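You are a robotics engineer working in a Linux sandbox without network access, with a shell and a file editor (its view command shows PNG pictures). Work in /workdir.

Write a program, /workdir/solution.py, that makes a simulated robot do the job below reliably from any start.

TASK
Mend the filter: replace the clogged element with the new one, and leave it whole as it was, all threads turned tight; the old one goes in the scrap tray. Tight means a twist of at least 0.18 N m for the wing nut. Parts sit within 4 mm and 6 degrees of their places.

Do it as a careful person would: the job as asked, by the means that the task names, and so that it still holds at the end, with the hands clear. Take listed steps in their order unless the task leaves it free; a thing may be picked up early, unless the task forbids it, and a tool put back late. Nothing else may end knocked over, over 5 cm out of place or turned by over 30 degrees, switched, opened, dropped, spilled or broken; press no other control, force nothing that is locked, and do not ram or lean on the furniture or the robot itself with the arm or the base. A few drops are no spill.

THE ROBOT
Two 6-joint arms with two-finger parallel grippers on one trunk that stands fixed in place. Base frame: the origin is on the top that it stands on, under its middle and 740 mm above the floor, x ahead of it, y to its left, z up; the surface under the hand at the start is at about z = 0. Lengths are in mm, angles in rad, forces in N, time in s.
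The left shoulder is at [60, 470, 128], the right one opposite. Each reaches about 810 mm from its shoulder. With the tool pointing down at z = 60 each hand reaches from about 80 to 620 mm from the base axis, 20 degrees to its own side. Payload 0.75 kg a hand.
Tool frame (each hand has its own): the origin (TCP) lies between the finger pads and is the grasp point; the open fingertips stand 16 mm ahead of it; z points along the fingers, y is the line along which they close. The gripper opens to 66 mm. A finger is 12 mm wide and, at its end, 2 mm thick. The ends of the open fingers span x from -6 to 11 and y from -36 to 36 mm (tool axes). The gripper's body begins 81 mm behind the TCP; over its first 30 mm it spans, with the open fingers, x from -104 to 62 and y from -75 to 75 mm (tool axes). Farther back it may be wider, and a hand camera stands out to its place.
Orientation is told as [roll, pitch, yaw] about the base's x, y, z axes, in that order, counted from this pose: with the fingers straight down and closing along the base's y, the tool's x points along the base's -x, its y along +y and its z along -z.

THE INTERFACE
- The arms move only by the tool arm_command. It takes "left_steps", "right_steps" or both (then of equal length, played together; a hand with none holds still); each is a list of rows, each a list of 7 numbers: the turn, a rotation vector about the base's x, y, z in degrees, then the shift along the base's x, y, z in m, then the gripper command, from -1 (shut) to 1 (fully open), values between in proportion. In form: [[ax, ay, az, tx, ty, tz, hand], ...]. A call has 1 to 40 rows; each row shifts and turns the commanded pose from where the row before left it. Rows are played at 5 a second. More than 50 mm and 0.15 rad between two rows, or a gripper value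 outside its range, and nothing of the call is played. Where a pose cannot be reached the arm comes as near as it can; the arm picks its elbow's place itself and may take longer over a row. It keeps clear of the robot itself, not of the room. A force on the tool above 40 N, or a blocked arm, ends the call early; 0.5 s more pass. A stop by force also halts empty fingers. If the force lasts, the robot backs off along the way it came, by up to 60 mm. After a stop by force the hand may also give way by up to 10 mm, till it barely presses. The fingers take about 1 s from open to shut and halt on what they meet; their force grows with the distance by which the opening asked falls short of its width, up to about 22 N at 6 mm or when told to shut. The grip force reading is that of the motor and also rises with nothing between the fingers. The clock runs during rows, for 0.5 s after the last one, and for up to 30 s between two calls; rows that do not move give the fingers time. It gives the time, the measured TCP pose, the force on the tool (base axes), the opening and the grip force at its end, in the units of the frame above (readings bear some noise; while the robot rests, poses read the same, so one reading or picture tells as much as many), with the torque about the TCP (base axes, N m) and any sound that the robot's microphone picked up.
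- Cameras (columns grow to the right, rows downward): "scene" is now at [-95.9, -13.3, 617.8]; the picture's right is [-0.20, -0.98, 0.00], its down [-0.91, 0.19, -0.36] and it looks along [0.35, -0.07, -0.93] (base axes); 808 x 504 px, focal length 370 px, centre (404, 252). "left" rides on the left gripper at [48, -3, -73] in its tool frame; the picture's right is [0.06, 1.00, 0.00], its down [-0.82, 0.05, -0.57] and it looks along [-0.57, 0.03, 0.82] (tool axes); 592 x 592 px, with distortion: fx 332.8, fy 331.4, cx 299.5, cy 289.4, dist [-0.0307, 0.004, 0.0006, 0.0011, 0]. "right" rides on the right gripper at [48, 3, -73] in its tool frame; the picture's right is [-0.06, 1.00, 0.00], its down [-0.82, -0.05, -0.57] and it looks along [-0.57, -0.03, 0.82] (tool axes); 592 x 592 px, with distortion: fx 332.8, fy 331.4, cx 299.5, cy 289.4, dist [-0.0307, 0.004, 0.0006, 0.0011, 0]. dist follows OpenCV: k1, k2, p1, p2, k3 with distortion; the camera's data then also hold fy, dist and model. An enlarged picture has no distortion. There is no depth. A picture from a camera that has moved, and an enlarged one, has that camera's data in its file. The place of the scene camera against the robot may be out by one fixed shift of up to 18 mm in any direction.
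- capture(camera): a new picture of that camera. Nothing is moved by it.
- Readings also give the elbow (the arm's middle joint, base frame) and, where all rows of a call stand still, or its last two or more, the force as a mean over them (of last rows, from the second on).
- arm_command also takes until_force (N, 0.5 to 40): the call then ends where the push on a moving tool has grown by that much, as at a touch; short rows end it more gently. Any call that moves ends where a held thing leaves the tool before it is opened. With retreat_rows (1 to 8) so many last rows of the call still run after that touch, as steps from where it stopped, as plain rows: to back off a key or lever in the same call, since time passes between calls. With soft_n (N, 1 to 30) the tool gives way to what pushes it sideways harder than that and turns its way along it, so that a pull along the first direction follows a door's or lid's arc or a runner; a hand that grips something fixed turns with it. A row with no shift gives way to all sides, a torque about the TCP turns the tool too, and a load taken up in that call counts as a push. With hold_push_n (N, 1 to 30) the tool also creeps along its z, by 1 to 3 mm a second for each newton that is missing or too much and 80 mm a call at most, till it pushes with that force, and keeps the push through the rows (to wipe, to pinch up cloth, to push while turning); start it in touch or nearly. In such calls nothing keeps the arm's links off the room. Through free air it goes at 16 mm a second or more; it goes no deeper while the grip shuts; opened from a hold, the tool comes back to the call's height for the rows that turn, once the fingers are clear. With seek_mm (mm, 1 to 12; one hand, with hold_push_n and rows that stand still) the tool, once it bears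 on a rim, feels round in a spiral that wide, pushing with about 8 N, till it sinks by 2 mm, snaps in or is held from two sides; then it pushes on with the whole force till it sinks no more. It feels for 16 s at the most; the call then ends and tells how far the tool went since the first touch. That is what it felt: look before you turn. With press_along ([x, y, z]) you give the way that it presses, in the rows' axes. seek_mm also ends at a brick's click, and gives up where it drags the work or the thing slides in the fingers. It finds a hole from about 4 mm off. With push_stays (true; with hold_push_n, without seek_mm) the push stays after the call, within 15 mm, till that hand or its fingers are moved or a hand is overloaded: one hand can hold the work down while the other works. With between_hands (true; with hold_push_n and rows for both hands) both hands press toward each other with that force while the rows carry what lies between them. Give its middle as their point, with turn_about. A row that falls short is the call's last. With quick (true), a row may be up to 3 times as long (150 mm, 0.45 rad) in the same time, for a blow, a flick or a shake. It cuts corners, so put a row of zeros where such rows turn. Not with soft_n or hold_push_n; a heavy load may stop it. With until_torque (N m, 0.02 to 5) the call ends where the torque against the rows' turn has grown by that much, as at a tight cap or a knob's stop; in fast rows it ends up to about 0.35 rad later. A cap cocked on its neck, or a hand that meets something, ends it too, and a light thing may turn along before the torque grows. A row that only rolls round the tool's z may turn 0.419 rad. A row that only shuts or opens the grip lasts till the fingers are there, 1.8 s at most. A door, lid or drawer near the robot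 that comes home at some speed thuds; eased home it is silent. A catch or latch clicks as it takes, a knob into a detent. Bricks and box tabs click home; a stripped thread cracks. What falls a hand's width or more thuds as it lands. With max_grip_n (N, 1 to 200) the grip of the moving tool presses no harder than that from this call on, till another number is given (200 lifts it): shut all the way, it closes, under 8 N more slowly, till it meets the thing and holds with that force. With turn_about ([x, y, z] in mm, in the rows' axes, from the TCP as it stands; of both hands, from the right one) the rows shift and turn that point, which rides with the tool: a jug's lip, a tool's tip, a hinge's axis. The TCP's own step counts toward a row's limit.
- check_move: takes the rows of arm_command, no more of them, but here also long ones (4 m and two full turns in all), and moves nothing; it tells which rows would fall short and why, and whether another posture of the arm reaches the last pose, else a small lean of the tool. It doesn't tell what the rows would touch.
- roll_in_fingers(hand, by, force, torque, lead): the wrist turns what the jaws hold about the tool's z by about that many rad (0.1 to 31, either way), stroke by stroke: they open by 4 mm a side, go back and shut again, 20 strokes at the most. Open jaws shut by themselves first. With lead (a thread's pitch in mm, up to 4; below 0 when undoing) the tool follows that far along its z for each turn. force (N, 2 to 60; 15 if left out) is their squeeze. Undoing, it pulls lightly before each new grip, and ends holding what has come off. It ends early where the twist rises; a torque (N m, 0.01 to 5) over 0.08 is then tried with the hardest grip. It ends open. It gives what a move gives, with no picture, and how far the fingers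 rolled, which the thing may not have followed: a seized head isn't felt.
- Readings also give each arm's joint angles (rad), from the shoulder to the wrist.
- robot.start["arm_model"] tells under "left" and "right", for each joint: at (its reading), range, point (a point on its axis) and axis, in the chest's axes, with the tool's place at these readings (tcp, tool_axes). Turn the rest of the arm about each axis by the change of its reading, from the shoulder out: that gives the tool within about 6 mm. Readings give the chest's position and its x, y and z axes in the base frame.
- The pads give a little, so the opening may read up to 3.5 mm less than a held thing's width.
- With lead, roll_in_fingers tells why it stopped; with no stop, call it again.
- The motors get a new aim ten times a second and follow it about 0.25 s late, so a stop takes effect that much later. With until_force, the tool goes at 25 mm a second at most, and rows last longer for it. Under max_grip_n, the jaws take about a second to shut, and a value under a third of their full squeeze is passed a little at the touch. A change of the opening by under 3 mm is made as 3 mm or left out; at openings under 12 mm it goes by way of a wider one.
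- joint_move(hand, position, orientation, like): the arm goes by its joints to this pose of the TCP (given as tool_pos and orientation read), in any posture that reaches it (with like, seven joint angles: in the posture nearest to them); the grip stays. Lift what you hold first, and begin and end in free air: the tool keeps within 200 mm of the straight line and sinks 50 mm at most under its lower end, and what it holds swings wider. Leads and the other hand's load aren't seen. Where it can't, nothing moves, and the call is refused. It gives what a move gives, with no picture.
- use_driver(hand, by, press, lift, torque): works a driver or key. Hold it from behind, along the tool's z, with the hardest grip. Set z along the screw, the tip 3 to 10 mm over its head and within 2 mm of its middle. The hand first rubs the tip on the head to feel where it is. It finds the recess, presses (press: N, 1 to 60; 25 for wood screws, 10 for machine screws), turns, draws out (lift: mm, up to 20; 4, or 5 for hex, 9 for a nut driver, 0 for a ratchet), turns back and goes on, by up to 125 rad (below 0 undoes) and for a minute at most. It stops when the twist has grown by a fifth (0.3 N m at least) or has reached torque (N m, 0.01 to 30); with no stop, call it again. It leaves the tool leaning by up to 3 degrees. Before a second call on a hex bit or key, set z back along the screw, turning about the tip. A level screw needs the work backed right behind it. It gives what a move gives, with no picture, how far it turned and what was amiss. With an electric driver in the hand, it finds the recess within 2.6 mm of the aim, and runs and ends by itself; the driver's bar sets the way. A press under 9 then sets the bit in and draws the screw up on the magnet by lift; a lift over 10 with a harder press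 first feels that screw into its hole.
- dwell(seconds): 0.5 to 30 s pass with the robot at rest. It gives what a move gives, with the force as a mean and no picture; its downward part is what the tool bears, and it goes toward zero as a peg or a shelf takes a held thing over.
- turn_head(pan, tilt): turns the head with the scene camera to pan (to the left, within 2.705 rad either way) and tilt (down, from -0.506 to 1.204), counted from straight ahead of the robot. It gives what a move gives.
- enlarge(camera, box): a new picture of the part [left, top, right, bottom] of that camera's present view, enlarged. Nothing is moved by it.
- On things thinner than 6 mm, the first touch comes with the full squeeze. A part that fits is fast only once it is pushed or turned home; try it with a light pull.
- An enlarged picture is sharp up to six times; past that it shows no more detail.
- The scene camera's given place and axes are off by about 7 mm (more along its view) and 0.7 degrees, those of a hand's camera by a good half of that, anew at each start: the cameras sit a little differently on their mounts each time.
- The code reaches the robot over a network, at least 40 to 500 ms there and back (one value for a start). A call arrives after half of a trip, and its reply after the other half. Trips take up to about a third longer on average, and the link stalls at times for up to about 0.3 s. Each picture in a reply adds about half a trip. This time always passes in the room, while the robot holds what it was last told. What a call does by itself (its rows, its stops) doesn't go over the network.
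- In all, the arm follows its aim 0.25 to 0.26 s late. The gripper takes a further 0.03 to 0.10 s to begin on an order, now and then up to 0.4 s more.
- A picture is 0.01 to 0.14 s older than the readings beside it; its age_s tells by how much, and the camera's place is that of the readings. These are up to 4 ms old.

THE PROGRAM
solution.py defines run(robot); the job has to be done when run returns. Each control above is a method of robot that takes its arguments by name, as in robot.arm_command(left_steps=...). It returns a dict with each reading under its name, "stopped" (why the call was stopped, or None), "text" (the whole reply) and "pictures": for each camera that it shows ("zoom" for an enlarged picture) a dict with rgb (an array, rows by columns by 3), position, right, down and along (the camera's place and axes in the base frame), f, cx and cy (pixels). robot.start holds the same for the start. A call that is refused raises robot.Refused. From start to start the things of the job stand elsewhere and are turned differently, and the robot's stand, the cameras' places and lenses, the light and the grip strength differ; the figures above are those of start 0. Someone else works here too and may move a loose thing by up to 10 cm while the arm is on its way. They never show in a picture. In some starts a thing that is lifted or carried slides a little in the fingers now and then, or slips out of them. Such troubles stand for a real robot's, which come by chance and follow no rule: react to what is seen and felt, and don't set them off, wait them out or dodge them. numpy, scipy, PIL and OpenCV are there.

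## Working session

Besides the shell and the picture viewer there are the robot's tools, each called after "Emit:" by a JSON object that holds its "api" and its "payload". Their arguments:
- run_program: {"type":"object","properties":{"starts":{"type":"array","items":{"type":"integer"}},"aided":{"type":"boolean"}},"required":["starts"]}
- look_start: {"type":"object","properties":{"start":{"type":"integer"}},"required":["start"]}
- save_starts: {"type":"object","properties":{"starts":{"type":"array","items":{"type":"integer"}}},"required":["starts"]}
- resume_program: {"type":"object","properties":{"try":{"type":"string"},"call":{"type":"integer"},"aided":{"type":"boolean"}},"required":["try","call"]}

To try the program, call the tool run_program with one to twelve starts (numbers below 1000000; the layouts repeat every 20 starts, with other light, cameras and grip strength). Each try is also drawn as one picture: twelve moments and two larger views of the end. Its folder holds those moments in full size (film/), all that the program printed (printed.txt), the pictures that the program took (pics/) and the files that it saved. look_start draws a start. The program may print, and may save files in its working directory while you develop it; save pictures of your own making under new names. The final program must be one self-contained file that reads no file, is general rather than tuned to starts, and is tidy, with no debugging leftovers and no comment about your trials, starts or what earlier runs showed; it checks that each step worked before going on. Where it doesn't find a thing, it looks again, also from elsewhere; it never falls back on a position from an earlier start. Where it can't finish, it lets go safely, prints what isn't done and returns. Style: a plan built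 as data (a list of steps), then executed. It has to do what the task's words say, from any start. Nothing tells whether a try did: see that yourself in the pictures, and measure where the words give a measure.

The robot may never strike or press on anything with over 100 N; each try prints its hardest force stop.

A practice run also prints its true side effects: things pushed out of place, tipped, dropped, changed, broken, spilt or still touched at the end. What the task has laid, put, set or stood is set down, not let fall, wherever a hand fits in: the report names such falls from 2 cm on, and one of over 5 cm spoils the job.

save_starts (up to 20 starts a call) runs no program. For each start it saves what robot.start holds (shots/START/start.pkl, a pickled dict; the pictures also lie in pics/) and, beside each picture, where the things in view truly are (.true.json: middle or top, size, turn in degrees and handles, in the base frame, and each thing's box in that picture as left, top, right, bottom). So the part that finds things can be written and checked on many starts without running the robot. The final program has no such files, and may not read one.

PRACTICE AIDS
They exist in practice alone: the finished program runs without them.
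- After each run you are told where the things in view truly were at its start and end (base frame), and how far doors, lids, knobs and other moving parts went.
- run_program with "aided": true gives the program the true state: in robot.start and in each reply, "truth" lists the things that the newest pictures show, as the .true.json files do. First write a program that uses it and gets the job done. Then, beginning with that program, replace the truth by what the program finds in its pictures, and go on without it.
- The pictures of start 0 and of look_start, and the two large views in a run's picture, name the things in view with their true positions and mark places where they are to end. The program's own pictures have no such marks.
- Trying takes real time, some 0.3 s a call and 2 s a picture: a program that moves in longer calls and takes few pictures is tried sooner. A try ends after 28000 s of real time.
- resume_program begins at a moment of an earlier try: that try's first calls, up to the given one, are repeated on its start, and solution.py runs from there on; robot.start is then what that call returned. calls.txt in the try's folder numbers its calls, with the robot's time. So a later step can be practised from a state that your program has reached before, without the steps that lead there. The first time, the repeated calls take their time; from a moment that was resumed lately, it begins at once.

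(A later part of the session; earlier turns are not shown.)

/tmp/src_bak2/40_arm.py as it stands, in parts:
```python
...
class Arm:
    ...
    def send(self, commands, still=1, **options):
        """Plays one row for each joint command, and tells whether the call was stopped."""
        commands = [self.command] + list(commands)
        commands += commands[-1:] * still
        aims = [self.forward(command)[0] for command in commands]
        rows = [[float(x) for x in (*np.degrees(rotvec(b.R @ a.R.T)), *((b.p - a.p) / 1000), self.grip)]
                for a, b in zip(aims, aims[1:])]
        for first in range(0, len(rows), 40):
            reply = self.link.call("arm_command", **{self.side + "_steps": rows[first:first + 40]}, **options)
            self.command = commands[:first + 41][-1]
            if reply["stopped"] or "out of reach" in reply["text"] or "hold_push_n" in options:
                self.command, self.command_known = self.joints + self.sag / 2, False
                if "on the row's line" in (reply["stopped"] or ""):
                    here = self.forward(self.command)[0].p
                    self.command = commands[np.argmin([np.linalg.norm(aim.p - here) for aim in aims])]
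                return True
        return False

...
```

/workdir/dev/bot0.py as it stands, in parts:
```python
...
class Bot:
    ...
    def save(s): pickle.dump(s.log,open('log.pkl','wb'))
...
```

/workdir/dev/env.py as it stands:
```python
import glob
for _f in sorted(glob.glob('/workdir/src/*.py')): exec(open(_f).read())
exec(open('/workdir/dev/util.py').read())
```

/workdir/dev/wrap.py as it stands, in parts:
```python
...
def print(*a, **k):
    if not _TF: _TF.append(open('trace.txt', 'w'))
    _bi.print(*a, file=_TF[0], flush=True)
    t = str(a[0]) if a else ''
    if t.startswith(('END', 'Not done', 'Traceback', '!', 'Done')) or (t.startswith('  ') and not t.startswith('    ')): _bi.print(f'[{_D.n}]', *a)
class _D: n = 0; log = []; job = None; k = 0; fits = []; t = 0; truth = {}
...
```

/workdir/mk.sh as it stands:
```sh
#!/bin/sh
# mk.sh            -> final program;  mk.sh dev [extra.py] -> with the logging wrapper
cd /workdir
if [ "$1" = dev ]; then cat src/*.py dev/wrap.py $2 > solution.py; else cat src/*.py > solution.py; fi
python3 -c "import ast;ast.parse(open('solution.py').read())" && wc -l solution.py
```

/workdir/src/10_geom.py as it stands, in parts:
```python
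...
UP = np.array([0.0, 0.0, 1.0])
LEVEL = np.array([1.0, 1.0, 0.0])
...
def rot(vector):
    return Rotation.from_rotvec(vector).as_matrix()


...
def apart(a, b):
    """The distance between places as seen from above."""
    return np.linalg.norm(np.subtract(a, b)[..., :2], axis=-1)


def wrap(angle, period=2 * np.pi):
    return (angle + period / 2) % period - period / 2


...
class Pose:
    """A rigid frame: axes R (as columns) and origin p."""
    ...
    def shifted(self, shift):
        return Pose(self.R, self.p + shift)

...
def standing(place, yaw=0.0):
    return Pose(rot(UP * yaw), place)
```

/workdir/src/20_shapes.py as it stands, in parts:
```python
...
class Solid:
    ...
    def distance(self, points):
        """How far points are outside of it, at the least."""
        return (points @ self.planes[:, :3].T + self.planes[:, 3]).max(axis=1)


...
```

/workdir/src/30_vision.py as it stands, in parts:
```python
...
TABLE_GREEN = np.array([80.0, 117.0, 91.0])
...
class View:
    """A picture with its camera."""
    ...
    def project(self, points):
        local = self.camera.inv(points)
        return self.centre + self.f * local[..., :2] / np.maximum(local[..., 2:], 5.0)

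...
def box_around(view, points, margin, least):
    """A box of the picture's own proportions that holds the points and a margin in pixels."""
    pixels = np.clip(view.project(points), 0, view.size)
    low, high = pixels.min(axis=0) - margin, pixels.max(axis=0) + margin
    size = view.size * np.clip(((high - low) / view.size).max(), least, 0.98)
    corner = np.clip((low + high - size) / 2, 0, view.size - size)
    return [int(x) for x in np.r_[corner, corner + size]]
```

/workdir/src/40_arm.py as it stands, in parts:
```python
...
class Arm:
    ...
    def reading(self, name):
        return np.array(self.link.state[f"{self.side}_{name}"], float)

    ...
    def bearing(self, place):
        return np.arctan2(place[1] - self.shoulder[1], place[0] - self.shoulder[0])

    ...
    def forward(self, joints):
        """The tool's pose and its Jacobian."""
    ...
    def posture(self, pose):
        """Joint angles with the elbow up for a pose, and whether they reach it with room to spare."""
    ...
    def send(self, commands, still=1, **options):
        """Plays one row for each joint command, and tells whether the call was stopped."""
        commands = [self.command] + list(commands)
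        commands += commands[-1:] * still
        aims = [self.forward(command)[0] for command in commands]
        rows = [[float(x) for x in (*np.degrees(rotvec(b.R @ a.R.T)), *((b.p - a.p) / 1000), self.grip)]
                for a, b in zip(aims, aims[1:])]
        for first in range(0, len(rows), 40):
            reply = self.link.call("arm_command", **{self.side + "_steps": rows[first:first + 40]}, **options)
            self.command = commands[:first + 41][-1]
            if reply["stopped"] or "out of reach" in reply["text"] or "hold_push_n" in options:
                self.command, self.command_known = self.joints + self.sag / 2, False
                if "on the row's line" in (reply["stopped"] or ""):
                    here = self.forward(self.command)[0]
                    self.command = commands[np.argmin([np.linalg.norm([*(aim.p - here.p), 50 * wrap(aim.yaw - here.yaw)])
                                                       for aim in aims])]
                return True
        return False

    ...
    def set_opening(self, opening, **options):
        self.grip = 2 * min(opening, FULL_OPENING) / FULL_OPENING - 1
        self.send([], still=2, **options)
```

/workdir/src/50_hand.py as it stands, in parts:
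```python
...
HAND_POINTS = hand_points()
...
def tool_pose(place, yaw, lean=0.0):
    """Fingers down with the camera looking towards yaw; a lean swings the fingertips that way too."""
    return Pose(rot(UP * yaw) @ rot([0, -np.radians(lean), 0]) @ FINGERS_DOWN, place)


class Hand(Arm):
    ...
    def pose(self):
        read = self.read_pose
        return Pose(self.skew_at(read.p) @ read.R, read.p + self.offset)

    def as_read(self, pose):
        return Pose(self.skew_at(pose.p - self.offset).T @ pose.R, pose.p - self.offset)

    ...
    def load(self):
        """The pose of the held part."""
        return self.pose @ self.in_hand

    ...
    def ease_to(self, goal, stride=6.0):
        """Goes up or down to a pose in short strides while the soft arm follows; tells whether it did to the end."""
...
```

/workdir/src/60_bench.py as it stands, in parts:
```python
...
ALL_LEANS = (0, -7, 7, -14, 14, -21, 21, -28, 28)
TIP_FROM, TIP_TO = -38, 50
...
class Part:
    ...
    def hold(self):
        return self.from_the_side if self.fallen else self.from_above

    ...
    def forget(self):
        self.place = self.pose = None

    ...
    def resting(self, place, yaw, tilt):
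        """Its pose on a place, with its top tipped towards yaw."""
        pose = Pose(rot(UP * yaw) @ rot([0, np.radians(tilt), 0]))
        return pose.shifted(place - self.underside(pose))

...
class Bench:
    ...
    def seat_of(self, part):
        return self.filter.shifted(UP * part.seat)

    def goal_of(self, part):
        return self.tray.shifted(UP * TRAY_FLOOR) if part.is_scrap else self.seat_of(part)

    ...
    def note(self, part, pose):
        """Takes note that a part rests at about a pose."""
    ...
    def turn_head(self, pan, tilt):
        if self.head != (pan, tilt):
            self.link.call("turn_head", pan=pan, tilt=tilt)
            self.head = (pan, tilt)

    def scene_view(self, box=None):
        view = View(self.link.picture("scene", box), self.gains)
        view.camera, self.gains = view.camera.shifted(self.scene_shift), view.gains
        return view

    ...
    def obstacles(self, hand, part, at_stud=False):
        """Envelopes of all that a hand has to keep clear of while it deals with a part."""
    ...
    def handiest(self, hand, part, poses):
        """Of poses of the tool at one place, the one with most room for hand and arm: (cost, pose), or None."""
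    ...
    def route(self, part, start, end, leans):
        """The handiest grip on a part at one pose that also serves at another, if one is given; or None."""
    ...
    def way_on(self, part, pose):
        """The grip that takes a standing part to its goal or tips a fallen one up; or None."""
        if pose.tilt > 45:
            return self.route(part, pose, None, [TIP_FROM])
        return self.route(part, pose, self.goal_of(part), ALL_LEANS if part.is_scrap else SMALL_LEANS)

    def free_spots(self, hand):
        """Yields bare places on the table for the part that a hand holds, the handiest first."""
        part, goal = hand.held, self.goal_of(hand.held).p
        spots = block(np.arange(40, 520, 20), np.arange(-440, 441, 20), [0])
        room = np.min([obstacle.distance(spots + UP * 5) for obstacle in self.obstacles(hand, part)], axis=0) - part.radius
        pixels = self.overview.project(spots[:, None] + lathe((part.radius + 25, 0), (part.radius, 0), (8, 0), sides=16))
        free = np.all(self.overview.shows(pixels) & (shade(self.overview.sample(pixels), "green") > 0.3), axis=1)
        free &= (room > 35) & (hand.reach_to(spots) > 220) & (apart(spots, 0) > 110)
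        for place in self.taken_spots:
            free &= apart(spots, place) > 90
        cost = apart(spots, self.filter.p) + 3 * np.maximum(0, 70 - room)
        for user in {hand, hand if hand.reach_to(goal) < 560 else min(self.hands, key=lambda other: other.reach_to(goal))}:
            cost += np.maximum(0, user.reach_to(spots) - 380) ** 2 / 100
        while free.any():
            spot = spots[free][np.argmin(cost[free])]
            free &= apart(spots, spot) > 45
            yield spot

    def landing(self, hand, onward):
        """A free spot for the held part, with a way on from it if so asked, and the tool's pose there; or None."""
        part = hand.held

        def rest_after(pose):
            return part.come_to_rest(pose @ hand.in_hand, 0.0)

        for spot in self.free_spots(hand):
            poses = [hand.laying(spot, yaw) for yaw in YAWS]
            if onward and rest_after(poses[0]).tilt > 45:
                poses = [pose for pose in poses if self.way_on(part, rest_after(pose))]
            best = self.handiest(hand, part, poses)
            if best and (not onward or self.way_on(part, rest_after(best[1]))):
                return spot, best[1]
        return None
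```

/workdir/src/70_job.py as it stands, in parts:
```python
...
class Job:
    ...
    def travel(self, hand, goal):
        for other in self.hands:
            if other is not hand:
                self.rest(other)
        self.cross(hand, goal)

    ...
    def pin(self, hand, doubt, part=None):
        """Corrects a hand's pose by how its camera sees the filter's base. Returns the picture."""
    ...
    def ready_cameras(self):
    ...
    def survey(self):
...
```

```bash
    def is_bare(self, hand, spot):
        ring = spot + lathe(*[(radius, 0) for radius in np.arange(5, hand.held.radius + 20, 6)], sides=24)
        view = hand.look(np.vstack([ring, hand.load(hand.held.envelope)]), 8)
        self.check_grip(hand, view)
        pixels = view.project(ring)
        pixels = pixels[view.shows(pixels)]
        pixels = pixels[~covered(view, hand.bodies, 15)[tuple(pixels.astype(int).T[::-1])]]
        return len(pixels) < 10 or np.mean(shade(view.sample(pixels[None]), "green") > 0.2) > 0.9

    # -------- taking

    def any_grip(self, part, leans=ALL_LEANS):
        grip = self.bench.route(part, part.pose, None, leans)
        if grip is None:
            raise Trouble(f"the {part.name} is out of reach")
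        return grip

    def approach(self, part, grip):
        """Brings the open fingers down around a part."""
        hand, planned, point = grip.hand, part.pose, part.grip_point
        top = planned(all_points(part.shape))[:, 2].max() - grip.pose.p[2]
        above = STUD_TOP - grip.pose.p[2] if part.place == "filter" else top
        self.bench.failed_grips.append(grip)
        self.travel(hand, grip.pose.shifted(UP * (above + (55 if hand.knows_filter else 70))))
        hand.find_lens()
        for rise, doubt, near in ((top + 26, 30, (2.0, 4.0)), (0, 10, (1.0, 1.5)), (0, 6, (1.0, 1.5))):
            self.sight(hand, part, doubt)
            shift, alike = part.grip_point - point, planned.z @ part.pose.z
            turn = wrap(part.pose.yaw - planned.yaw, np.pi) if part.winged or part.fallen else 0.0
            if part.place != "filter" and (np.linalg.norm(shift) > 30 or abs(turn) > 0.5
                                           or (abs(alike) if part.two_ended else alike) < 0.85):
                raise Trouble(f"the {part.name} lies otherwise than thought")
            hand.settle(grip.pose.turned(rot(UP * turn), point).shifted(shift + UP * rise), *near, step=10)
        self.bench.failed_grips.pop()

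    def pinch(self, hand, part):
        hand.set_opening(0)
        if abs(hand.opening - part.hold.width) > 4:
            raise Trouble(f"the fingers did not shut on the {part.name}")

    def lift(self, hand, part, gripped_at, lean):
        rise = STUD_TOP + 12 - part.pose.p[2] if part.place == "filter" else 30
        hand.hold(part, gripped_at, TIP_TO if lean == TIP_FROM else lean)
        hand.go(gripped_at.shifted(UP * rise), step=7, free=False)
        self.check_grip(hand)

    def take(self, part, grip):
        hand = grip.hand
        self.approach(part, grip)
        if part.fallen:
            hand.go(hand.pose.shifted(-UP * 4), step=2, free=False)
        self.pinch(hand, part)
        self.lift(hand, part, hand.pose, grip.lean)
        return hand

    def pick_up(self, part):
        """Takes a part so that it can go to its goal; if need be, first stands it up or passes it on by the table."""
        for _ in range(5):
            grip = self.bench.way_on(part, part.pose)
            if grip and not part.fallen:
                return self.take(part, grip)
            self.set_aside(self.take(part, grip or self.any_grip(part)))
        raise Trouble(f"the {part.name} cannot be brought to its place")

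    # -------- putting

    def hover_over_goal(self, hand, height):
        """Carries the held part to so many mm above its goal."""
        part = hand.held
        best = self.bench.handiest(hand, part, part.tool_poses(self.bench.goal_of(part), hand.lean))
        if best is None:
            raise Trouble(f"there is no room to put the {part.name} down")
        self.travel(hand, best[1].shifted(UP * height))

    def set_down(self, hand, spot):
        part, pose = hand.held, hand.laying(spot, hand.pose.yaw)
        hand.settle(pose.shifted(UP * 14), 4, 4, step=15)
        touched = hand.touch_down(pose.shifted(-UP * 14))
        self.feel_grip(hand)
        if not touched:
            raise Trouble(f"the {part.name} found nothing to stand on")
        self.bench.note(part, hand.load)
        self.let_go(hand)
        if hand.lean != TIP_TO:
            self.sight(hand, part, 12)

    def set_aside(self, hand):
        """Puts the held part on a bare spot of the table, where it can if it may from which it can go on."""
        for _ in range(4):
            landing = self.bench.landing(hand, onward=True) or self.bench.landing(hand, onward=False)
            if landing is None:
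                break
            spot, pose = landing
            self.travel(hand, pose.shifted(UP * 80))
            if self.is_bare(hand, spot):
                return self.set_down(hand, spot)
            self.bench.taken_spots.append(spot)
        raise Trouble(f"there is no free place for the {hand.held.name}")

    def line_up(self, hand, height):
        """Holds the part upright on the stud's axis, with its foot at a height."""
        place = self.bench.filter.p + UP * height
        for _ in range(5):
            self.check_grip(hand, self.pin(hand, 12))
            load = hand.load
            if apart(load(UP * hand.held.hollow), place) < 0.6 and abs(load.p[2] - height) < 2.5 and load.tilt < 1.5:
                return
            hand.settle(hand.holding_at(place), 0.5, 2.0, step=8)

    def slide_on(self, hand):
        """Lowers the held part over the stud until it stands on its seat, or the nut on its thread."""
        part = hand.held
        seat = self.bench.seat_of(part).p + UP * THREAD_LENGTH * part.winged
        self.hover_over_goal(hand, STUD_TOP + 20 - part.seat)
        for height in sorted({STUD_TOP + 6, STUD_TOP + 6 - part.hollow}, reverse=True):
            self.line_up(hand, height)
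        for _ in range(3):
            hand.ease_to(hand.holding_at(seat - UP * 4))
            self.feel_grip(hand)
            if hand.load.p[2] < seat[2] + 3:
                return self.bench.note(part, standing(seat, hand.load.yaw))
            hand.send([], still=3, hold_push_n=8, seek_mm=3, press_along=[0, 0, -1])
        raise Trouble(f"the {part.name} does not go down over the stud")

    # -------- turning the nut

    def reach_for_nut(self, nut):
        grip = self.any_grip(nut, leans=[0])
        self.approach(nut, grip)
        return grip.hand

    def grip_hub(self, hand, nut, way):
        """Rolls the open fingers to where a half turn that way begins, and shuts them between the wings."""
        middle = -way * hand.roll_sign * np.pi / 2
        for _ in range(3):
            self.sight(hand, nut, 6)
            square = wrap(nut.pose.yaw + np.pi / 2 - hand.pose.yaw, np.pi) * hand.roll_sign + hand.joints[5]
            by = (middle + wrap(square - middle + 0.15 * np.sign(middle), np.pi) - 0.15 * np.sign(middle)
                  - hand.joints[5]) * hand.roll_sign
            if abs(by) < 0.3:
                break
            hand.roll(by)
        hand.settle(tool_pose(nut.grip_point, hand.pose.yaw + by), 1.2, 1.5, step=6)
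        self.pinch(hand, nut)
        hand.relax()

    def roll_back(self, hand, way):
        hand.set_opening(FULL_OPENING)
        hand.make_command_known()
        hand.roll(-way * np.pi)

    def twist_home(self, hand, friction):
        """Turns the gripped nut on in small steps until it is firm; tells whether it is."""
        for _ in range(24):
            if hand.twist - friction > FIRM or -hand.joints[5] * hand.roll_sign > ROLL_LIMIT - 0.03:
                break
            hand.turn_on(-0.05)
        return hand.twist - friction > FIRM

    # -------- the steps of the plan

    def ready_cameras(self):
        for hand in self.hands:
            self.rest(hand)
            for _ in range(3):
                hand.find_lens()
                if hand.lens_share > SURE_SHARE:
                    break
                hand.roll(hand.inwards * 0.7)

    def survey(self):
        bench, cover = self.bench, self.bench.parts["cover"]
        self.stand_clear()
        bench.filter = bench.leaflet = None
        for part in bench.parts.values():
            part.forget()
        cover_on = placed(cover.shape, standing(UP * cover.seat))
        found = self.find_fixture(BASE + cover_on, "blue", FIXTURE_YAWS, marked=cover_on)
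        if found is None:
            raise Trouble("the filter is not to be seen")
        bench.scene_shift = bench.scene_shift - UP * found.p[2]
        bench.filter = standing(found.p * LEVEL, found.yaw)
        for name in ("clogged element", "spring", "cover", "wing nut"):
            bench.note(bench.parts[name], bench.seat_of(bench.parts[name]))
        bench.overview = next(self.head_cameras())()
        bench.leaflet = self.find_fixture(LEAFLET, "paper", np.radians(np.arange(-40, 41, 10)), beyond=found.p[0])
        self.find_tray()
        self.find(bench.parts["new element"])

    def unscrew(self, nut):
        """Turns the nut until it rises no more and follows a light pull, then puts it aside."""
        self.find(nut)
        if nut.place != "filter":
            return
        hand, heights = self.reach_for_nut(nut), []
        for _ in range(MOST_STROKES):
            self.grip_hub(hand, nut, 1)
            heights.append(nut.pose.p[2] - nut.seat)
            if len(heights) > 3 and heights[-1] > 0.7 * THREAD_LENGTH and heights[-1] - heights[-4] < 0.9:
                gripped_at = hand.pose
                if hand.ease_to(gripped_at.shifted(UP * 11)):
                    self.lift(hand, nut, gripped_at, 0)
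                    return self.set_aside(hand)
                hand.relax()
            hand.roll(np.pi)
            self.roll_back(hand, 1)
        raise Trouble("the wing nut does not come free")

    def take_off(self, part):
        self.find(part)
        if part.place == "filter":
            self.set_aside(self.take(part, self.any_grip(part)))

    def scrap(self, part):
        bench = self.bench
        self.find_tray()
        self.find(part)
        if part.place == "tray":
            return
        hand = self.pick_up(part)
        self.hover_over_goal(hand, 80)
        view = hand.look(bench.tray(all_points(TRAY)), 80)
        self.check_grip(hand, view)
        found, share = locate(view, [(TRAY, bench.tray)] + hand.bodies, 0, [bench.tray], 80, [20, 20, 8, 2, 2, 15], UP * 30)
        if share < 0.4:
            raise Trouble("the scrap tray is not where it was")
        bench.tray = standing(found.p * LEVEL, found.yaw)
        hand.settle(hand.holding_at(bench.tray.p + UP * 60), 4, 8)
        self.set_down(hand, bench.goal_of(part).p)
        if part.place != "tray":
            raise Trouble(f"the {part.name} is not in the scrap tray")

    def fit(self, part):
        self.find(part)
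        if part.place != "filter":
            hand = self.pick_up(part)
            self.slide_on(hand)
            self.let_go(hand)
            self.sight(hand, part, 8)
        if not part.seated and not part.winged:
            self.take_off(part)
            raise Trouble(f"the {part.name} was not down on its seat")

    def tighten(self, nut):
        self.fit(nut)
        hand, free_twists = self.reach_for_nut(nut), [0.15]
        for _ in range(MOST_STROKES):
            self.grip_hub(hand, nut, -1)
            if not hand.roll(-np.pi, rate=0.15, until_torque=TIGHT):
                free_twists.append(hand.twist)
            elif self.twist_home(hand, np.median(free_twists)) and abs(hand.opening - nut.hold.width) < 6:
                break
            self.roll_back(hand, -1)
        else:
            raise Trouble("the wing nut does not get tight")
        self.let_go(hand)
        self.sight(hand, nut, 8)
        if not nut.seated:
            raise Trouble("the wing nut is stuck above its seat")

    def stand_clear(self):
        for hand in self.hands:
            self.rest(hand)

    # -------- when something has gone wrong

    def make_safe(self):
        """Puts what is held on the table, and opens the fingers."""
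        for hand in self.hands:
            if hand.held:
                self.set_aside(hand)
            elif hand.opening < FULL_OPENING - 2:
                self.let_go(hand)

    def let_go_where_it_is(self):
        """Lowers what is still held onto whatever is under it."""
        for hand in self.hands:
            if hand.held:
                hand.touch_down(hand.pose.shifted(-UP * (hand.held.underside(hand.load)[2] + 10)))
                self.let_go(hand)
EOF
cat > src/90_main.py <<'EOF'


# ---------------------------------------------------------------- the plan

ATTEMPTS = 8
PLAN = [
    ("get the hands' cameras ready", Job.ready_cameras, []),
    ("look over the bench", Job.survey, []),
    ("unscrew the wing nut", Job.unscrew, ["wing nut"]),
    ("take the cover off", Job.take_off, ["cover"]),
    ("take the spring off", Job.take_off, ["spring"]),
    ("put the clogged element in the scrap tray", Job.scrap, ["clogged element"]),
    ("fit the new element", Job.fit, ["new element"]),
    ("put the spring back", Job.fit, ["spring"]),
    ("put the cover back", Job.fit, ["cover"]),
    ("put the wing nut on", Job.fit, ["wing nut"]),
    ("tighten the wing nut", Job.tighten, ["wing nut"]),
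    ("take the hands clear", Job.stand_clear, []),
]


def carry_out(job, action, names, first=Job.make_safe):
    """Tries a step until it has worked; tells whether it has."""
    for _ in range(ATTEMPTS):
        try:
            first(job)
            action(job, *(job.bench.parts[name] for name in names))
            return True
        except Trouble as trouble:
            print(f"  {trouble}")
    return False


def run(robot):
    job = Job(robot)
    for number, (title, action, names) in enumerate(PLAN):
        print(title)
        if not carry_out(job, action, names):
            print("Not done: " + "; ".join(title for title, _, _ in PLAN[number:]))
            if not carry_out(job, Job.stand_clear, []):
                carry_out(job, Job.stand_clear, [], first=Job.let_go_where_it_is)
            return
    print("Done: the filter is mended.")
EOF
python3 - <<'EOF'
def sub(f, a, b, n=1):
    s=open(f).read(); assert s.count(a)>=1, (f,a); open(f,'w').write(s.replace(a,b,n))
sub('src/40_arm.py','''        self.roll_sign =''','''        self.inwards = -np.sign(self.shoulder[1])
        self.roll_sign =''')
sub('src/70_job.py','"""Puts the held part on a bare spot of the table, where it can if it may from which it can go on."""','"""Puts the held part on a bare spot of the table, if possible one from which it can go on."""')
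f='dev/wrap.py'
sub(f,"np.degrees(h.yaw)","np.degrees(h.pose.yaw)")
sub(f,"_trace(Hand, 'lower', lambda s, a, k, r: _show(s, f'lower {r}'))","_trace(Hand, 'touch_down', lambda s, a, k, r: _show(s, f'touch_down {r}'))\n_trace(Hand, 'ease_to', lambda s, a, k, r: _show(s, f'ease_to {r} miss {s.pose.p - a[0].p}'))")
sub(f,"_trace(Job, 'half_turn', lambda s, a, k, r: _show(a[0], f'half_turn {r}'))","_trace(Hand, 'roll', lambda s, a, k, r: _show(s, f'roll {a[0]:.1f} {r}'))")
sub(f,"print('    route', a[0].name, a[1].p, a[2].p, r and (r[0].side, r[1])))","a[1] is a[0].pose and print('    route', a[0].name, a[1].p, f'tilt {a[1].tilt:.0f} yaw {np.degrees(a[1].yaw):.0f}', a[2] and a[2].p, r and (r.hand.side, r.lean, round(np.degrees(r.pose.yaw)))))\n_trace(Bench, 'landing', lambda s, a, k, r: print('    landing', k, r and (r[0], a[0].lean, round(np.degrees(r[1].yaw)))))")
sub(f,"fr = _sys._getframe(1); who = fr.f_code.co_name; part","fr = _sys._getframe(1)\n    while fr.f_code.co_name in ('<genexpr>', 'best_of'): fr = fr.f_back\n    who = fr.f_code.co_name; part")
sub(f,"name = part.name if part is not None and who != 'pin' else ''","part = part or next((p for p in _D.job.bench.parts.values() if p.shape is bodies[own][0]), None)\n    name = part.name if part is not None and who != 'pin' else ''")
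sub(f,"tilt {np.degrees(pose.z[:2])} yaw","tilt {np.degrees(pose.z[:2]) if pose.tilt < 30 or pose.tilt > 150 else round(pose.tilt)} yaw")
sub(f,"(s.points.astype(np.float32), s.colour, s.weight)","(s.points.astype(np.float32), s.colour, s.weight, s.facing)")
sub(f,"def carry_out(job, action, names):","def carry_out(job, action, names, **kw):")
sub(f,"return _carry(job, action, names)","return _carry(job, action, names, **kw)")
sub(f,"    if S['overview']:","    for p in job.bench.parts.values():\n        if p.pose is None: p.place = None\n    if S['overview']:")
EOF
sh mk.sh dev && python3 -c "exec(open('solution.py').read())" && grep -h "until_torque\|torque" runs/017_start8/trace.txt | head -3; python3 - <<'EOF'
import pickle
for r in pickle.load(open('/workdir/runs/017_start5/log.pkl','rb')):
    if r.get('stopped') and 'until_torque' in r['args']: print(r['stopped'])
EOF
```

```text
1742 solution.py
stopped in row 9 (left hand): the torque grew by the amount asked; the commanded pose is now the measured one
```

```bash
cd /workdir && python3 - <<'EOF'
def sub(f, a, b, n=1):
    s=open(f).read(); assert s.count(a)>=1, (f,a); open(f,'w').write(s.replace(a,b,n))
sub('src/40_arm.py','''                    here = self.forward(self.command)[0]
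                    self.command = commands[np.argmin([np.linalg.norm([*(aim.p - here.p), 50 * wrap(aim.yaw - here.yaw)])
                                                       for aim in aims])]
''','''                    here = self.forward(self.command)[0].p
                    self.command = commands[np.argmin([np.linalg.norm(aim.p - here) for aim in aims])]
''')
EOF
ls shots/0 shots/0/pics; cat shots/0/pics/*scene.true.json | head -60; python3 - <<'EOF'
import pickle,glob
for k in (0,5,13):
    S=pickle.load(open(f'/workdir/runs/017_start{k}/snaps.pkl','rb')); s=S['snaps'][1][1]
    print({a:(b[2].round(0) if isinstance(b,tuple) and b[0]=='POSE' else b) for a,b in s['bench'].items()})
EOF
```

```text
shots/0:
pics
start.pkl

shots/0/pics:
000_left.json
000_left.png
000_left.true.json
000_right.json
000_right.png
000_right.true.json
000_scene.json
000_scene.png
000_scene.true.json
{"time_s": 0.0, "things": [{"name": "new element", "centre": [42.0, -318.0, 33.0], "size": [55.0, 55.0, 66.0], "yaw": 135.0, "tilt": 0, "foot_top_z": [0.0, 66.0], "box": [547, 254, 599, 298]}, {"name": "filter cover", "centre": [150.0, -100.0, 110.0], "size": [78.0, 78.0, 68.0], "yaw": -90.0, "tilt": 0, "foot_top_z": [76.0, 144.0], "box": [402, 196, 456, 256]}, {"name": "wing nut", "centre": [150.0, -100.0, 156.0], "size": [45.0, 18.0, 24.0], "yaw": -90.0, "tilt": 0, "foot_top_z": [144.0, 168.0], "box": [415, 201, 447, 219]}, {"name": "scrap tray", "top": [150.0, 170.0, 4.0], "size": [134.0, 124.0], "yaw": -90.0}, {"name": "diesel filter leaflet", "centre": [363.0, -208.0, 133.0], "size": [420.0, 193.0, 265.0], "yaw": -81.0, "tilt": 0, "foot_top_z": [0.0, 265.0], "box": [314, 0, 588, 215]}, {"name": "spray can", "centre": [460.0, 460.0, 100.0], "size": [60.0, 60.0, 200.0], "yaw": -90.0, "tilt":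 0, "foot_top_z": [0.0, 200.0], "box": [9, 81, 129, 175]}, {"name": "fuel filter box", "centre": [470.0, -555.0, 45.0], "size": [75.0, 75.0, 90.0], "yaw": -93.0, "tilt": 0, "foot_top_z": [0.0, 90.0], "box": [580, 20, 645, 88]}]}{'filter': array([ 130., -101.,    0.]), 'tray': array([130., 165.,  -0.]), 'leaflet': array([ 346., -211.,    1.]), 'head': (0.0, 1.0), 'scene_shift': array([  0.       ,   0.       , -11.2244389]), 'gains': array([0.81632653, 0.84782609, 0.83486239]), 'taken_spots': []}
{'filter': array([233.,   1.,  -0.]), 'tray': array([237., 268.,  -0.]), 'leaflet': array([402., -36.,  -3.]), 'head': (0.0, 1.0), 'scene_shift': array([0.        , 0.        , 3.35272557]), 'gains': array([0.78431373, 0.79054054, 0.75206612]), 'taken_spots': []}
{'filter': array([323., -94.,   0.]), 'tray': array([325., 172.,  -0.]), 'leaflet': array([551., -79.,   2.]), 'head': (0.0, 1.0), 'scene_shift': array([  0.        ,   0.        , -18.54408831]), 'gains': array([0.93023256, 0.92857143, 0.91      ]), 'taken_spots': []}
```

```bash
cd /workdir && cat > dev/plan.py <<'EOF'
exec(open('/workdir/dev/env.py').read())
import time
class R:
    Refused=Exception
    def __init__(s,k): s.start=pickle.load(open(f'/workdir/shots/{k}/start.pkl','rb'))
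S0=pickle.load(open('/workdir/runs/017_start5/snaps.pkl','rb'))
def mock(k):
    job=Job(R(k)); b=job.bench
    T={}
    for f in glob.glob(f'/workdir/shots/{k}/pics/*.true.json'):
        for t in json.load(open(f))['things']: T[t['name']]=t
    c=T['filter cover']; b.filter=standing(np.r_[c['centre'][:2],0],np.radians(c['yaw']+90))
    t=T.get('scrap tray',{'top':[c['centre'][0],c['centre'][1]+270],'yaw':-90}); b.tray=standing(np.r_[t['top'][:2],0],np.radians(t['yaw']+90))
    l=T['diesel filter leaflet']; b.leaflet=standing(np.r_[l['centre'][:2],0],np.radians(l['yaw']+90))
    for n in ("clogged element","spring","cover","wing nut"): b.note(b.parts[n],b.seat_of(b.parts[n]))
    b.note(b.parts['new element'],standing(np.r_[T['new element']['centre'][:2],0]))
    v=View.__new__(View); v.__dict__.update(S0['overview']); v.camera=Pose(*v.camera); v.rgb=np.ones(v.rgb.shape,np.float32)*TABLE_GREEN.astype(np.float32); b.overview=v
    return job
def aside(job,part,grip,out):
    b=job.bench; h=grip.hand
    h.hold(part,grip.pose,TIP_TO if grip.lean==TIP_FROM else grip.lean)
    L=b.landing(h,True); tag=''
    if L is None: L=b.landing(h,False); tag='!'
    if L is None: out.append('NOLANDING'); h.held=None; return False
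    b.note(part,L[1]@h.in_hand); h.held=None
    out.append(f'{h.side[0]}{grip.lean}>{tag}({L[0][0]:.0f},{L[0][1]:.0f})t{part.pose.tilt:.0f}'); return True
def pick(job,part,out):
    b=job.bench
    for _ in range(5):
        g=b.way_on(part,part.pose)
        if g and not part.fallen: out.append(f'{g.hand.side[0]}{g.lean}'); return True
        g=g or b.route(part,part.pose,None,ALL_LEANS)
        if not g: out.append('NOGRIP'); return False
        if not aside(job,part,g,out): return False
    out.append('LOOP'); return False
if __name__=='__main__' and len(sys.argv)==1:
  for k in range(20):
    t0=time.time(); job=mock(k); b=job.bench; out=[]
    for n in ('wing nut','cover','spring'):
        p=b.parts[n]; g=b.route(p,p.pose,None,ALL_LEANS); out.append('|'+n[:3]); aside(job,p,g,out)
    for n in ('clogged element','new element','spring','cover','wing nut'):
        p=b.parts[n]; out.append('|'+n[:3]); pick(job,p,out); b.note(p,b.goal_of(p))
    print(k,b.filter.p[:2],' '.join(out),f'{time.time()-t0:.1f}s')
EOF
python3 dev/plan.py
```

```text
0 [ 150. -100.] |win r0>(180,-280)t0 |cov NOLANDING |spr r0>(40,-120)t0 |clo l21 |new r0 |spr r0 |cov r0 |win r0 7.0sTraceback (most recent call last):
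  File "/workdir/dev/plan.py", line 38, in <module>
    t0=time.time(); job=mock(k); b=job.bench; out=[]
                        ~~~~^^^
  File "/workdir/dev/plan.py", line 13, in mock
    t=T.get('scrap tray',{'top':[c['centre'][0],c['centre'][1]+270],'yaw':-90}); b.tray=standing(np.r_[t['top'][:2],0],np.radians(t['yaw']+90))
                                                                                                       ~^^^^^^^
KeyError: 'top'
```

```bash
cd /workdir && sed -i "s/t=T.get('scrap tray',{'top':\[c\['centre'\]\[0\],c\['centre'\]\[1\]+270\],'yaw':-90}); b.tray=standing(np.r_\[t\['top'\]\[:2\],0\]/t=T.get('scrap tray',{'top':[c['centre'][0],c['centre'][1]+270],'yaw':-90}); b.tray=standing(np.r_[t.get('top',t.get('centre'))[:2],0]/" dev/plan.py && python3 dev/plan.py; cat > /tmp/p0.py <<'EOF'
import sys; sys.argv.append('x')
exec(open('/workdir/dev/plan.py').read())
job=mock(0); b=job.bench; out=[]
p=b.parts['wing nut']; aside(job,p,b.route(p,p.pose,None,ALL_LEANS),out)
p=b.parts['cover']; g=b.route(p,p.pose,None,ALL_LEANS); h=g.hand; h.hold(p,g.pose,0)
print(list(b.free_spots(h)))
im=np.clip(S0['overview']['rgb'].astype(np.float32),0,255).astype(np.uint8)
for x in range(-100,500,50):
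    for y in range(-500,501,50):
        u=b.overview.project([x,y,0]); cv2.circle(im,tuple(u.astype(int)),2,(255,0,255) if x%200 else (255,255,0),-1)
Image.fromarray(im).save('/tmp/a.png')
EOF
python3 /tmp/p0.py
```

```text
0 [ 150. -100.] |win r0>(180,-280)t0 |cov NOLANDING |spr r0>(40,-120)t0 |clo l21 |new r0 |spr r0 |cov r0 |win r0 6.4s
1 [150.   0.] |win l0>(320,220)t0 |cov r0>(40,-240)t0 |spr r0>(40,-140)t0 |clo l0 |new r0 |spr r0 |cov r0 |win l0 1.9s
2 [250. 100.] |win l0>(100,100)t0 |cov l0>(60,240)t0 |spr l0>(140,180)t0 |clo l0 |new r0>(120,0)t0 l0 |spr l0 |cov l0 |win l0 2.1s
3 [150.   0.] |win l0>(320,360)t0 |cov r0>(40,-160)t0 |spr r0>(240,-140)t0 |clo l0 |new r0 |spr r0 |cov r0 |win l0 2.0s
4 [250.   0.] |win l0>(100,80)t0 |cov r0>(220,-200)t0 |spr l0>(240,140)t0 |clo l0 |new r0 |spr l0 |cov r0 |win l0 2.0s
5 [250.   0.] |win l0>(100,80)t0 |cov r0>(200,-220)t0 |spr l0>(240,140)t0 |clo l0 |new r0 |spr l0 |cov r0 |win l0 2.1s
6 [250.  50.] |win l0>(100,80)t0 |cov l0>(60,220)t0 |spr l0>(180,180)t0 |clo l0 |new r14 |spr l0 |cov l0 |win l0 2.9s
7 [200.   0.] |win r0>(200,-180)t0 |cov r0>(40,-120)t0 |spr r0>(140,-140)t0 |clo l0 |new r0 |spr r0 |cov r0 |win r0 1.7s
8 [300. 100.] |win l0>(160,100)t0 |cov l0>(120,240)t0 |spr l0>(300,240)t0 |clo l0 |new l7 |spr l0 |cov l0 |win l0 1.7s
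9 [250.   0.] |win r0>(100,-80)t0 |cov l0>(100,80)t0 |spr l0>(240,140)t0 |clo l0 |new r0 |spr l0 |cov l0 |win r0 2.0s
10 [250. -50.] |win r0>(100,-80)t0 |cov r0>(140,-240)t0 |spr r0>(140,-140)t0 |clo l14 |new r0 |spr r0 |cov r0 |win r0 3.4s
11 [200.   0.] |win l0>(60,100)t0 |cov l0>(380,220)t0 |spr l0>(200,140)t0 |clo l0 |new r0 |spr l0 |cov l0 |win l0 2.0s
12 [200.   0.] |win r0>(200,-180)t0 |cov l0>(60,100)t0 |spr r0>(120,-140)t0 |clo l0 |new r0 |spr r0 |cov l0 |win r0 2.1s
13 [ 300. -100.] |win r0>(280,-280)t0 |cov r0>(140,-40)t0 |spr r0>(180,-280)t0 |clo l28 |new r0 |spr r0 |cov r0 |win r0 3.3s
14 [350. -50.] |win r0>(200,-100)t0 |cov r0>(400,-240)t0 |spr r0>(160,-200)t0 |clo l21 |new r0 |spr r0 |cov r0 |win r0 2.8s
15 [300. -50.] |win r0>(140,-80)t0 |cov r0>(140,-220)t0 |spr r0>(340,-260)t0 |clo l21 |new r0 |spr r0 |cov r0 |win r0 4.5s
16 [350. -50.] |win r0>(200,-60)t0 |cov r0>(340,-240)t0 |spr r0>(240,-120)t0 |clo l21 |new r0 |spr r0 |cov r0 |win r0 2.8s
17 [200.   0.] |win r0>(220,-160)t0 |cov r0>(140,-260)t0 |spr r0>(40,-200)t0 |clo l0 |new r0 |spr r0 |cov r0 |win r0 2.0s
18 [250. -50.] |win r0>(100,-80)t0 |cov r0>(140,-240)t0 |spr r0>(140,-140)t0 |clo l14 |new r0 |spr r0 |cov r0 |win r0 3.7s
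19 [200.   0.] |win l0>(60,100)t0 |cov l0>(380,200)t0 |spr l0>(200,140)t0 |clo l0 |new r0 |spr l0 |cov l0 |win l0 2.0s
[array([300.,  80.,   0.]), array([360.,  80.,   0.]), array([320., 140.,   0.]), array([400., 120.,   0.]), array([500.,  20.,   0.]), array([460., 100.,   0.]), array([360., 180.,   0.]), array([300., 200.,   0.]), array([440., 160.,   0.]), array([500., 140.,   0.]), array([340., 240.,   0.]), array([400., 220.,   0.]), array([480., 200.,   0.]), array([300., 280.,   0.]), array([ 80., 320.,   0.]), array([140., 320.,   0.]), array([200., 320.,   0.]), array([380., 280.,   0.]), array([440., 260.,   0.]), array([260., 320.,   0.]), array([ 40., 360.,   0.]), array([340., 320.,   0.]), array([100., 380.,   0.]), array([500., 260.,   0.]), array([160., 380.,   0.]), array([300., 360.,   0.]), array([220., 380.,   0.]), array([420., 320.,   0.]), array([380., 360.,   0.]), array([ 60., 420.,   0.]), array([480., 320.,   0.]), array([260., 420.,   0.]), array([120., 440.,   0.]), array([340., 400.,   0.]), array([180., 440.,   0.]), array([440., 380.,   0.]), array([400., 420.,   0.]), array([500., 380.,   0.]), array([460., 440.,   0.])]
```

View /tmp/a.png

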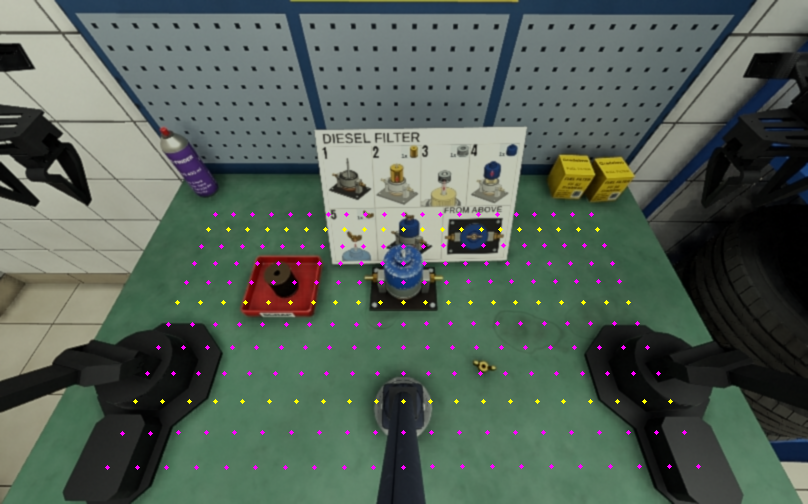

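```bash
cd /workdir && python3 - <<'EOF'
def sub(f, a, b, n=1):
    s=open(f).read(); assert s.count(a)>=1, (f,a); open(f,'w').write(s.replace(a,b,n))
f='src/60_bench.py'
sub(f,'np.arange(40, 520, 20)','np.arange(-80, 520, 20)')
sub(f,'(apart(spots, 0) > 110)','(apart(spots, hand.offset) > 120)')
sub(f,'if best and (not onward or self.way_on(part, rest_after(best[1]))):','if best and (not onward or best[0] < 20 and self.way_on(part, rest_after(best[1]))):')
sub('dev/plan.py',"out.append(f'{h.side[0]}{grip.lean}>","out.append(f'{h.side[0]}{grip.lean}c{b.handiest(h,part,[L[1]])[0]:.0f}>")
EOF
python3 dev/plan.py; cat > /tmp/p1.py <<'EOF'
import sys; sys.argv.append('x')
exec(open('/workdir/dev/plan.py').read())
rng=np.random.default_rng(0); bad=0; N=0
for k in (0,2,4,6,7,10,13,14):
  for rep in range(6):
    t0=time.time(); job=mock(k); b=job.bench; out=[]
    name=['wing nut','spring','wing nut','new element','cover','spring'][rep]
    for n in {'wing nut':(),'cover':('wing nut',),'spring':('wing nut','cover'),'new element':('wing nut','cover','spring')}[name]:
        p=b.parts[n]; aside(job,p,b.route(p,p.pose,None,ALL_LEANS),[])
    b.note(b.parts['clogged element'],b.goal_of(b.parts['clogged element']))
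    if name!='new element': b.note(b.parts['new element'],b.seat_of(b.parts['new element']))
    p=b.parts[name]; p.forget()
    while True:
        a=rng.uniform(0,7); place=b.filter.p+rng.uniform(60,220)*np.array([np.cos(a),np.sin(a),0])
        if min(o.distance(place[None]+UP*10)[0] for o in b.obstacles(job.hands[0],p))>p.radius and apart(place,0)>80: break
    b.note(p,p.resting(place,rng.uniform(0,7),p.fallen_tilts[-1])); d=f'{name} at {(place-b.filter.p)[:2].round()} {p.place} yaw {np.degrees(p.pose.yaw):.0f}'
    ok=pick(job,p,out); bad+=not ok; N+=1
    print(k,d,' '.join(out),f'{time.time()-t0:.1f}s')
print(bad,N)
EOF
python3 /tmp/p1.py
```

```text
0 [ 150. -100.] |win r0c3>(0,-140)t0 |cov r0c0>(180,-280)t0 |spr r0c1>(-40,-240)t0 |clo l21 |new r0 |spr r0 |cov r0 |win r0 5.9s
1 [150.   0.] |win l0c17>(-20,120)t0 |cov r0c3>(-20,-140)t0 |spr r0c9>(220,-140)t0 |clo l0 |new r0 |spr r0 |cov r0 |win l0 2.0s
2 [250. 100.] |win l0c0>(100,100)t0 |cov l0c0>(60,240)t0 |spr l0c12>(140,180)t0 |clo l0 |new r0c0>(120,-20)t0 l0 |spr l0 |cov l0 |win l0 2.1s
3 [150.   0.] |win l0c17>(-20,120)t0 |cov r0c3>(-20,-140)t0 |spr r0c6>(240,-140)t0 |clo l0 |new r0 |spr r0 |cov r0 |win l0 2.2s
4 [250.   0.] |win l0c4>(100,80)t0 |cov r0c0>(220,-200)t0 |spr l0c6>(180,140)t0 |clo l0 |new r0 |spr l0 |cov r0 |win l0 1.9s
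5 [250.   0.] |win l0c4>(100,80)t0 |cov r0c0>(200,-220)t0 |spr l0c6>(180,140)t0 |clo l0 |new r0 |spr l0 |cov r0 |win l0 2.0s
6 [250.  50.] |win l0c4>(100,80)t0 |cov l0c0>(60,220)t0 |spr l0c12>(180,180)t0 |clo l0 |new r14 |spr l0 |cov l0 |win l0 3.0s
7 [200.   0.] |win r0c0>(200,-180)t0 |cov r0c2>(40,-120)t0 |spr r0c9>(140,-140)t0 |clo l0 |new r0 |spr r0 |cov r0 |win r0 1.7s
8 [300. 100.] |win l0c3>(160,100)t0 |cov l0c0>(120,240)t0 |spr l0c17>(240,240)t0 |clo l0 |new l7 |spr l0 |cov l0 |win l0 1.8s
9 [250.   0.] |win r0c4>(100,-80)t0 |cov l0c0>(100,80)t0 |spr l0c14>(180,140)t0 |clo l0 |new r0 |spr l0 |cov l0 |win r0 2.1s
10 [250. -50.] |win r0c4>(100,-80)t0 |cov r0c0>(140,-240)t0 |spr r0c9>(140,-140)t0 |clo l14 |new r0 |spr r0 |cov r0 |win r0 3.5s
11 [200.   0.] |win l0c2>(40,120)t0 |cov l0c1>(380,220)t0 |spr l0c6>(140,140)t0 |clo l0 |new r0 |spr l0 |cov l0 |win l0 1.6s
12 [200.   0.] |win r0c0>(200,-180)t0 |cov l0c2>(20,140)t0 |spr r0c5>(120,-140)t0 |clo l0 |new r0 |spr r0 |cov l0 |win r0 1.7s
13 [ 300. -100.] |win r0c1>(280,-280)t0 |cov r0c0>(140,-40)t0 |spr r0c3>(180,-280)t0 |clo l28 |new r0 |spr r0 |cov r0 |win r0 3.2s
14 [350. -50.] |win r0c1>(200,-100)t0 |cov r0c0>(400,-240)t0 |spr r0c2>(160,-200)t0 |clo l21 |new r0 |spr r0 |cov r0 |win r0 2.8s
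15 [300. -50.] |win r0c0>(140,-80)t0 |cov r0c0>(140,-220)t0 |spr r0c2>(340,-260)t0 |clo l21 |new r0 |spr r0 |cov r0 |win r0 4.3s
16 [350. -50.] |win r0c0>(200,-60)t0 |cov r0c0>(340,-240)t0 |spr r0c12>(240,-120)t0 |clo l21 |new r0 |spr r0 |cov r0 |win r0 2.6s
17 [200.   0.] |win r0c1>(200,-220)t0 |cov r0c3>(-20,-140)t0 |spr r0c0>(80,-240)t0 |clo l0 |new r0 |spr r0 |cov r0 |win r0 1.7s
18 [250. -50.] |win r0c4>(100,-80)t0 |cov r0c0>(140,-240)t0 |spr r0c9>(140,-140)t0 |clo l14 |new r0 |spr r0 |cov r0 |win r0 3.4s
19 [200.   0.] |win l0c2>(40,120)t0 |cov l0c1>(380,200)t0 |spr l0c6>(140,140)t0 |clo l0 |new r0 |spr l0 |cov l0 |win l0 1.6s
0 wing nut at [ -79. -158.] table yaw -142 r-38c2>(0,-140)t0 r0 0.7s
0 spring at [-86. -65.] table yaw 170 NOLANDING 2.0s
0 wing nut at [  -3. -164.] table yaw -113 r7c3>(0,-140)t119 r-38c2>(0,-140)t0 r0 1.0s
0 new element at [ 65. 115.] table yaw -41 r0c3>(60,-240)t90 r-38c8>(60,-240)t0 r0 2.8s
0 cover at [-83. 145.] table yaw 80 l-14c2>(-80,100)t90 l-38c4>(300,80)t0 r14 4.6s
0 spring at [119. 108.] table yaw 12 NOGRIP 1.2s
2 wing nut at [-212.   13.] table yaw -160 l-14c0>(100,100)t119 l-38c2>(100,100)t0 l7 0.8s
2 spring at [-136.  -48.] table yaw -45 l0c10>(140,40)t90 NOLANDING 2.3s
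2 wing nut at [-172.   42.] table yaw -75 l-38c2>(100,100)t0 l7 0.5s
2 new element at [  79. -193.] table yaw 28 r-38c4>(120,-20)t0 l0 0.9s
2 cover at [-42. 140.] table yaw 178 l-38c5>(60,240)t0 l0 0.5s
2 spring at [  63. -145.] table yaw 11 NOLANDING 1.5s
4 wing nut at [  79. -118.] table yaw 13 r-7c6>(100,-80)t119 r-38c2>(100,-80)t0 l7 0.9s
4 spring at [103.  52.] table yaw 173 NOGRIP 0.7s
4 wing nut at [96. -6.] table yaw 50 NOGRIP 0.1s
4 new element at [-140. -127.] table yaw -135 r-38c4>(100,-80)t0 r0 1.5s
4 cover at [-55. 114.] table yaw -32 l-14c0>(60,200)t90 l-38c4>(60,200)t0 l0 1.2s
4 spring at [-103. -166.] table yaw 58 NOGRIP 0.7s
6 wing nut at [-197.   60.] table yaw 17 l0c4>(100,80)t119 l-38c2>(100,80)t0 l7 1.3s
6 spring at [109. -63.] table yaw -27 l7c19>(-20,120)t90 NOLANDING 3.3s
6 wing nut at [118.   8.] table yaw 32 NOGRIP 0.1s
6 new element at [  43. -207.] table yaw 51 r-38c4>(240,-140)t0 r14 3.3s
6 cover at [-163.  146.] table yaw 127 l-38c4>(60,220)t0 l0 1.0s
6 spring at [138. -94.] table yaw 24 r-7c4>(240,-120)t90 NOLANDING 3.0s
7 wing nut at [ 92. 140.] table yaw -73 NOGRIP 0.1s
7 spring at [ 48. 113.] table yaw 5 NOGRIP 0.7s
7 wing nut at [-108. -108.] table yaw 78 l0c2>(40,120)t119 l-38c4>(40,120)t0 l0 0.7s
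7 new element at [ 43. 162.] table yaw 78 l0c2>(40,120)t90 l-38c4>(40,120)t0 l0 1.8s
7 cover at [ -97. -123.] table yaw 26 r0c0>(40,-140)t90 r-38c1>(40,-140)t0 r0 1.1s
7 spring at [ -38. -134.] table yaw 66 NOGRIP 0.7s
10 wing nut at [   0. -111.] table yaw -75 r-38c2>(100,-80)t0 r7 1.0s
10 spring at [112. -81.] table yaw 37 NOGRIP 0.9s
10 wing nut at [107. -86.] table yaw -34 NOGRIP 0.1s
10 new element at [-142.  166.] table yaw -47 l-38c3>(80,100)t0 r7 2.8s
10 cover at [  45. -181.] table yaw -39 r-38c4>(240,-240)t0 r0 1.0s
10 spring at [-119.  145.] table yaw 90 NOLANDING 2.0s
13 wing nut at [-104.   72.] table yaw -143 r-38c4>(160,-100)t0 r0 0.6s
13 spring at [88. 89.] table yaw 0 NOGRIP 0.5s
13 wing nut at [ 97. 143.] table yaw -31 l0c0>(140,-20)t119 l-38c2>(140,-20)t0 r0 0.6s
13 new element at [-195.  -38.] table yaw -79 r-38c4>(140,-180)t0 r0 1.0s
13 cover at [-126.  -24.] table yaw 170 r0c0>(140,-100)t90 r-38c1>(140,-100)t0 r0 0.9s
13 spring at [  40. -146.] table yaw -29 r0c2>(160,-160)t90 NOLANDING 2.3s
14 wing nut at [-159. -105.] table yaw 40 r0c1>(200,-100)t119 r-38c2>(200,-100)t0 r0 0.6s
14 spring at [-166.   70.] table yaw 176 NOLANDING 1.9s
14 wing nut at [ 38. -98.] table yaw 76 NOGRIP 0.1s
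14 new element at [   1. -118.] table yaw 132 r0c1>(260,-240)t90 r-38c2>(260,-240)t0 r0 1.3s
14 cover at [ 108. -103.] table yaw 89 r0c1>(340,-240)t90 r-38c1>(340,-240)t0 r0 0.8s
14 spring at [ -30. -155.] table yaw 30 NOLANDING 1.9s
21 48
```

```bash
cd /workdir && cat > dev/x_lean.py <<'EOF'

def dev_run(robot):
    job = Job(robot); job.ready_cameras(); job.survey(); b = job.bench
    h = job.hands[0]
    job.travel(h, tool_pose(b.filter.p * LEVEL + [-60, -100, 260], h.bearing(b.filter.p)))
    job.pin(h, 45); job.pin(h, 10)
    spot = np.array([170., -170, 0]) + h.offset * LEVEL; br = h.bearing(spot)
    b.turn_head(-0.55, 1.1)
    h.set_opening(0)
    for dy, lean, roll in ((0, 0, 0), (90, -38, 0), (90, -50, 0), (90, -62, 0), (90, -75, 0), (0, 45, 0), (0, 58, 0), (0, 70, 0), (90, 58, 0), (90, 0, 50), (90, 0, 62), (90, 0, 75)):
        for sign in (1, -1):
            R = tool_pose(spot, br + np.radians(dy * (sign if not roll else 1)), lean).R @ rot([np.radians(roll * sign), 0, 0])
            pose = Pose(R, spot); low = -pose(HAND_POINTS)[:, 2].min()
            if all(h.posture(h.as_read(pose.shifted(UP * z)))[1] for z in (20, 120)) and min(o.distance(pose.shifted(UP * 30)(HAND_POINTS)).min() for o in b.obstacles(h, b.parts['spring'])) > 15: break
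        else:
            print('! skip', dy, lean, roll); continue
        try:
            job.travel(h, pose.shifted(UP * (low + 25)))
            ok = h.ease_to(pose.shifted(-UP * 15), stride=5)
            print(f'! dy {dy} sign {sign} lean {lean} roll {roll}: model {low:.0f} got {h.pose.p[2]:.1f} tilt {180 - h.pose.tilt:.1f} {ok} F {h.reading("contact_force")} M {h.reading("moment").tolist()} call {_D.n}')
            b.scene_view(box_around(b.scene_view(), h.pose(HAND_POINTS), 10, 0.2))
        except Trouble as t: print('! trouble', t)
    h.set_opening(66)
EOF
sh mk.sh dev dev/x_lean.py
```

```text
1764 solution.py
```

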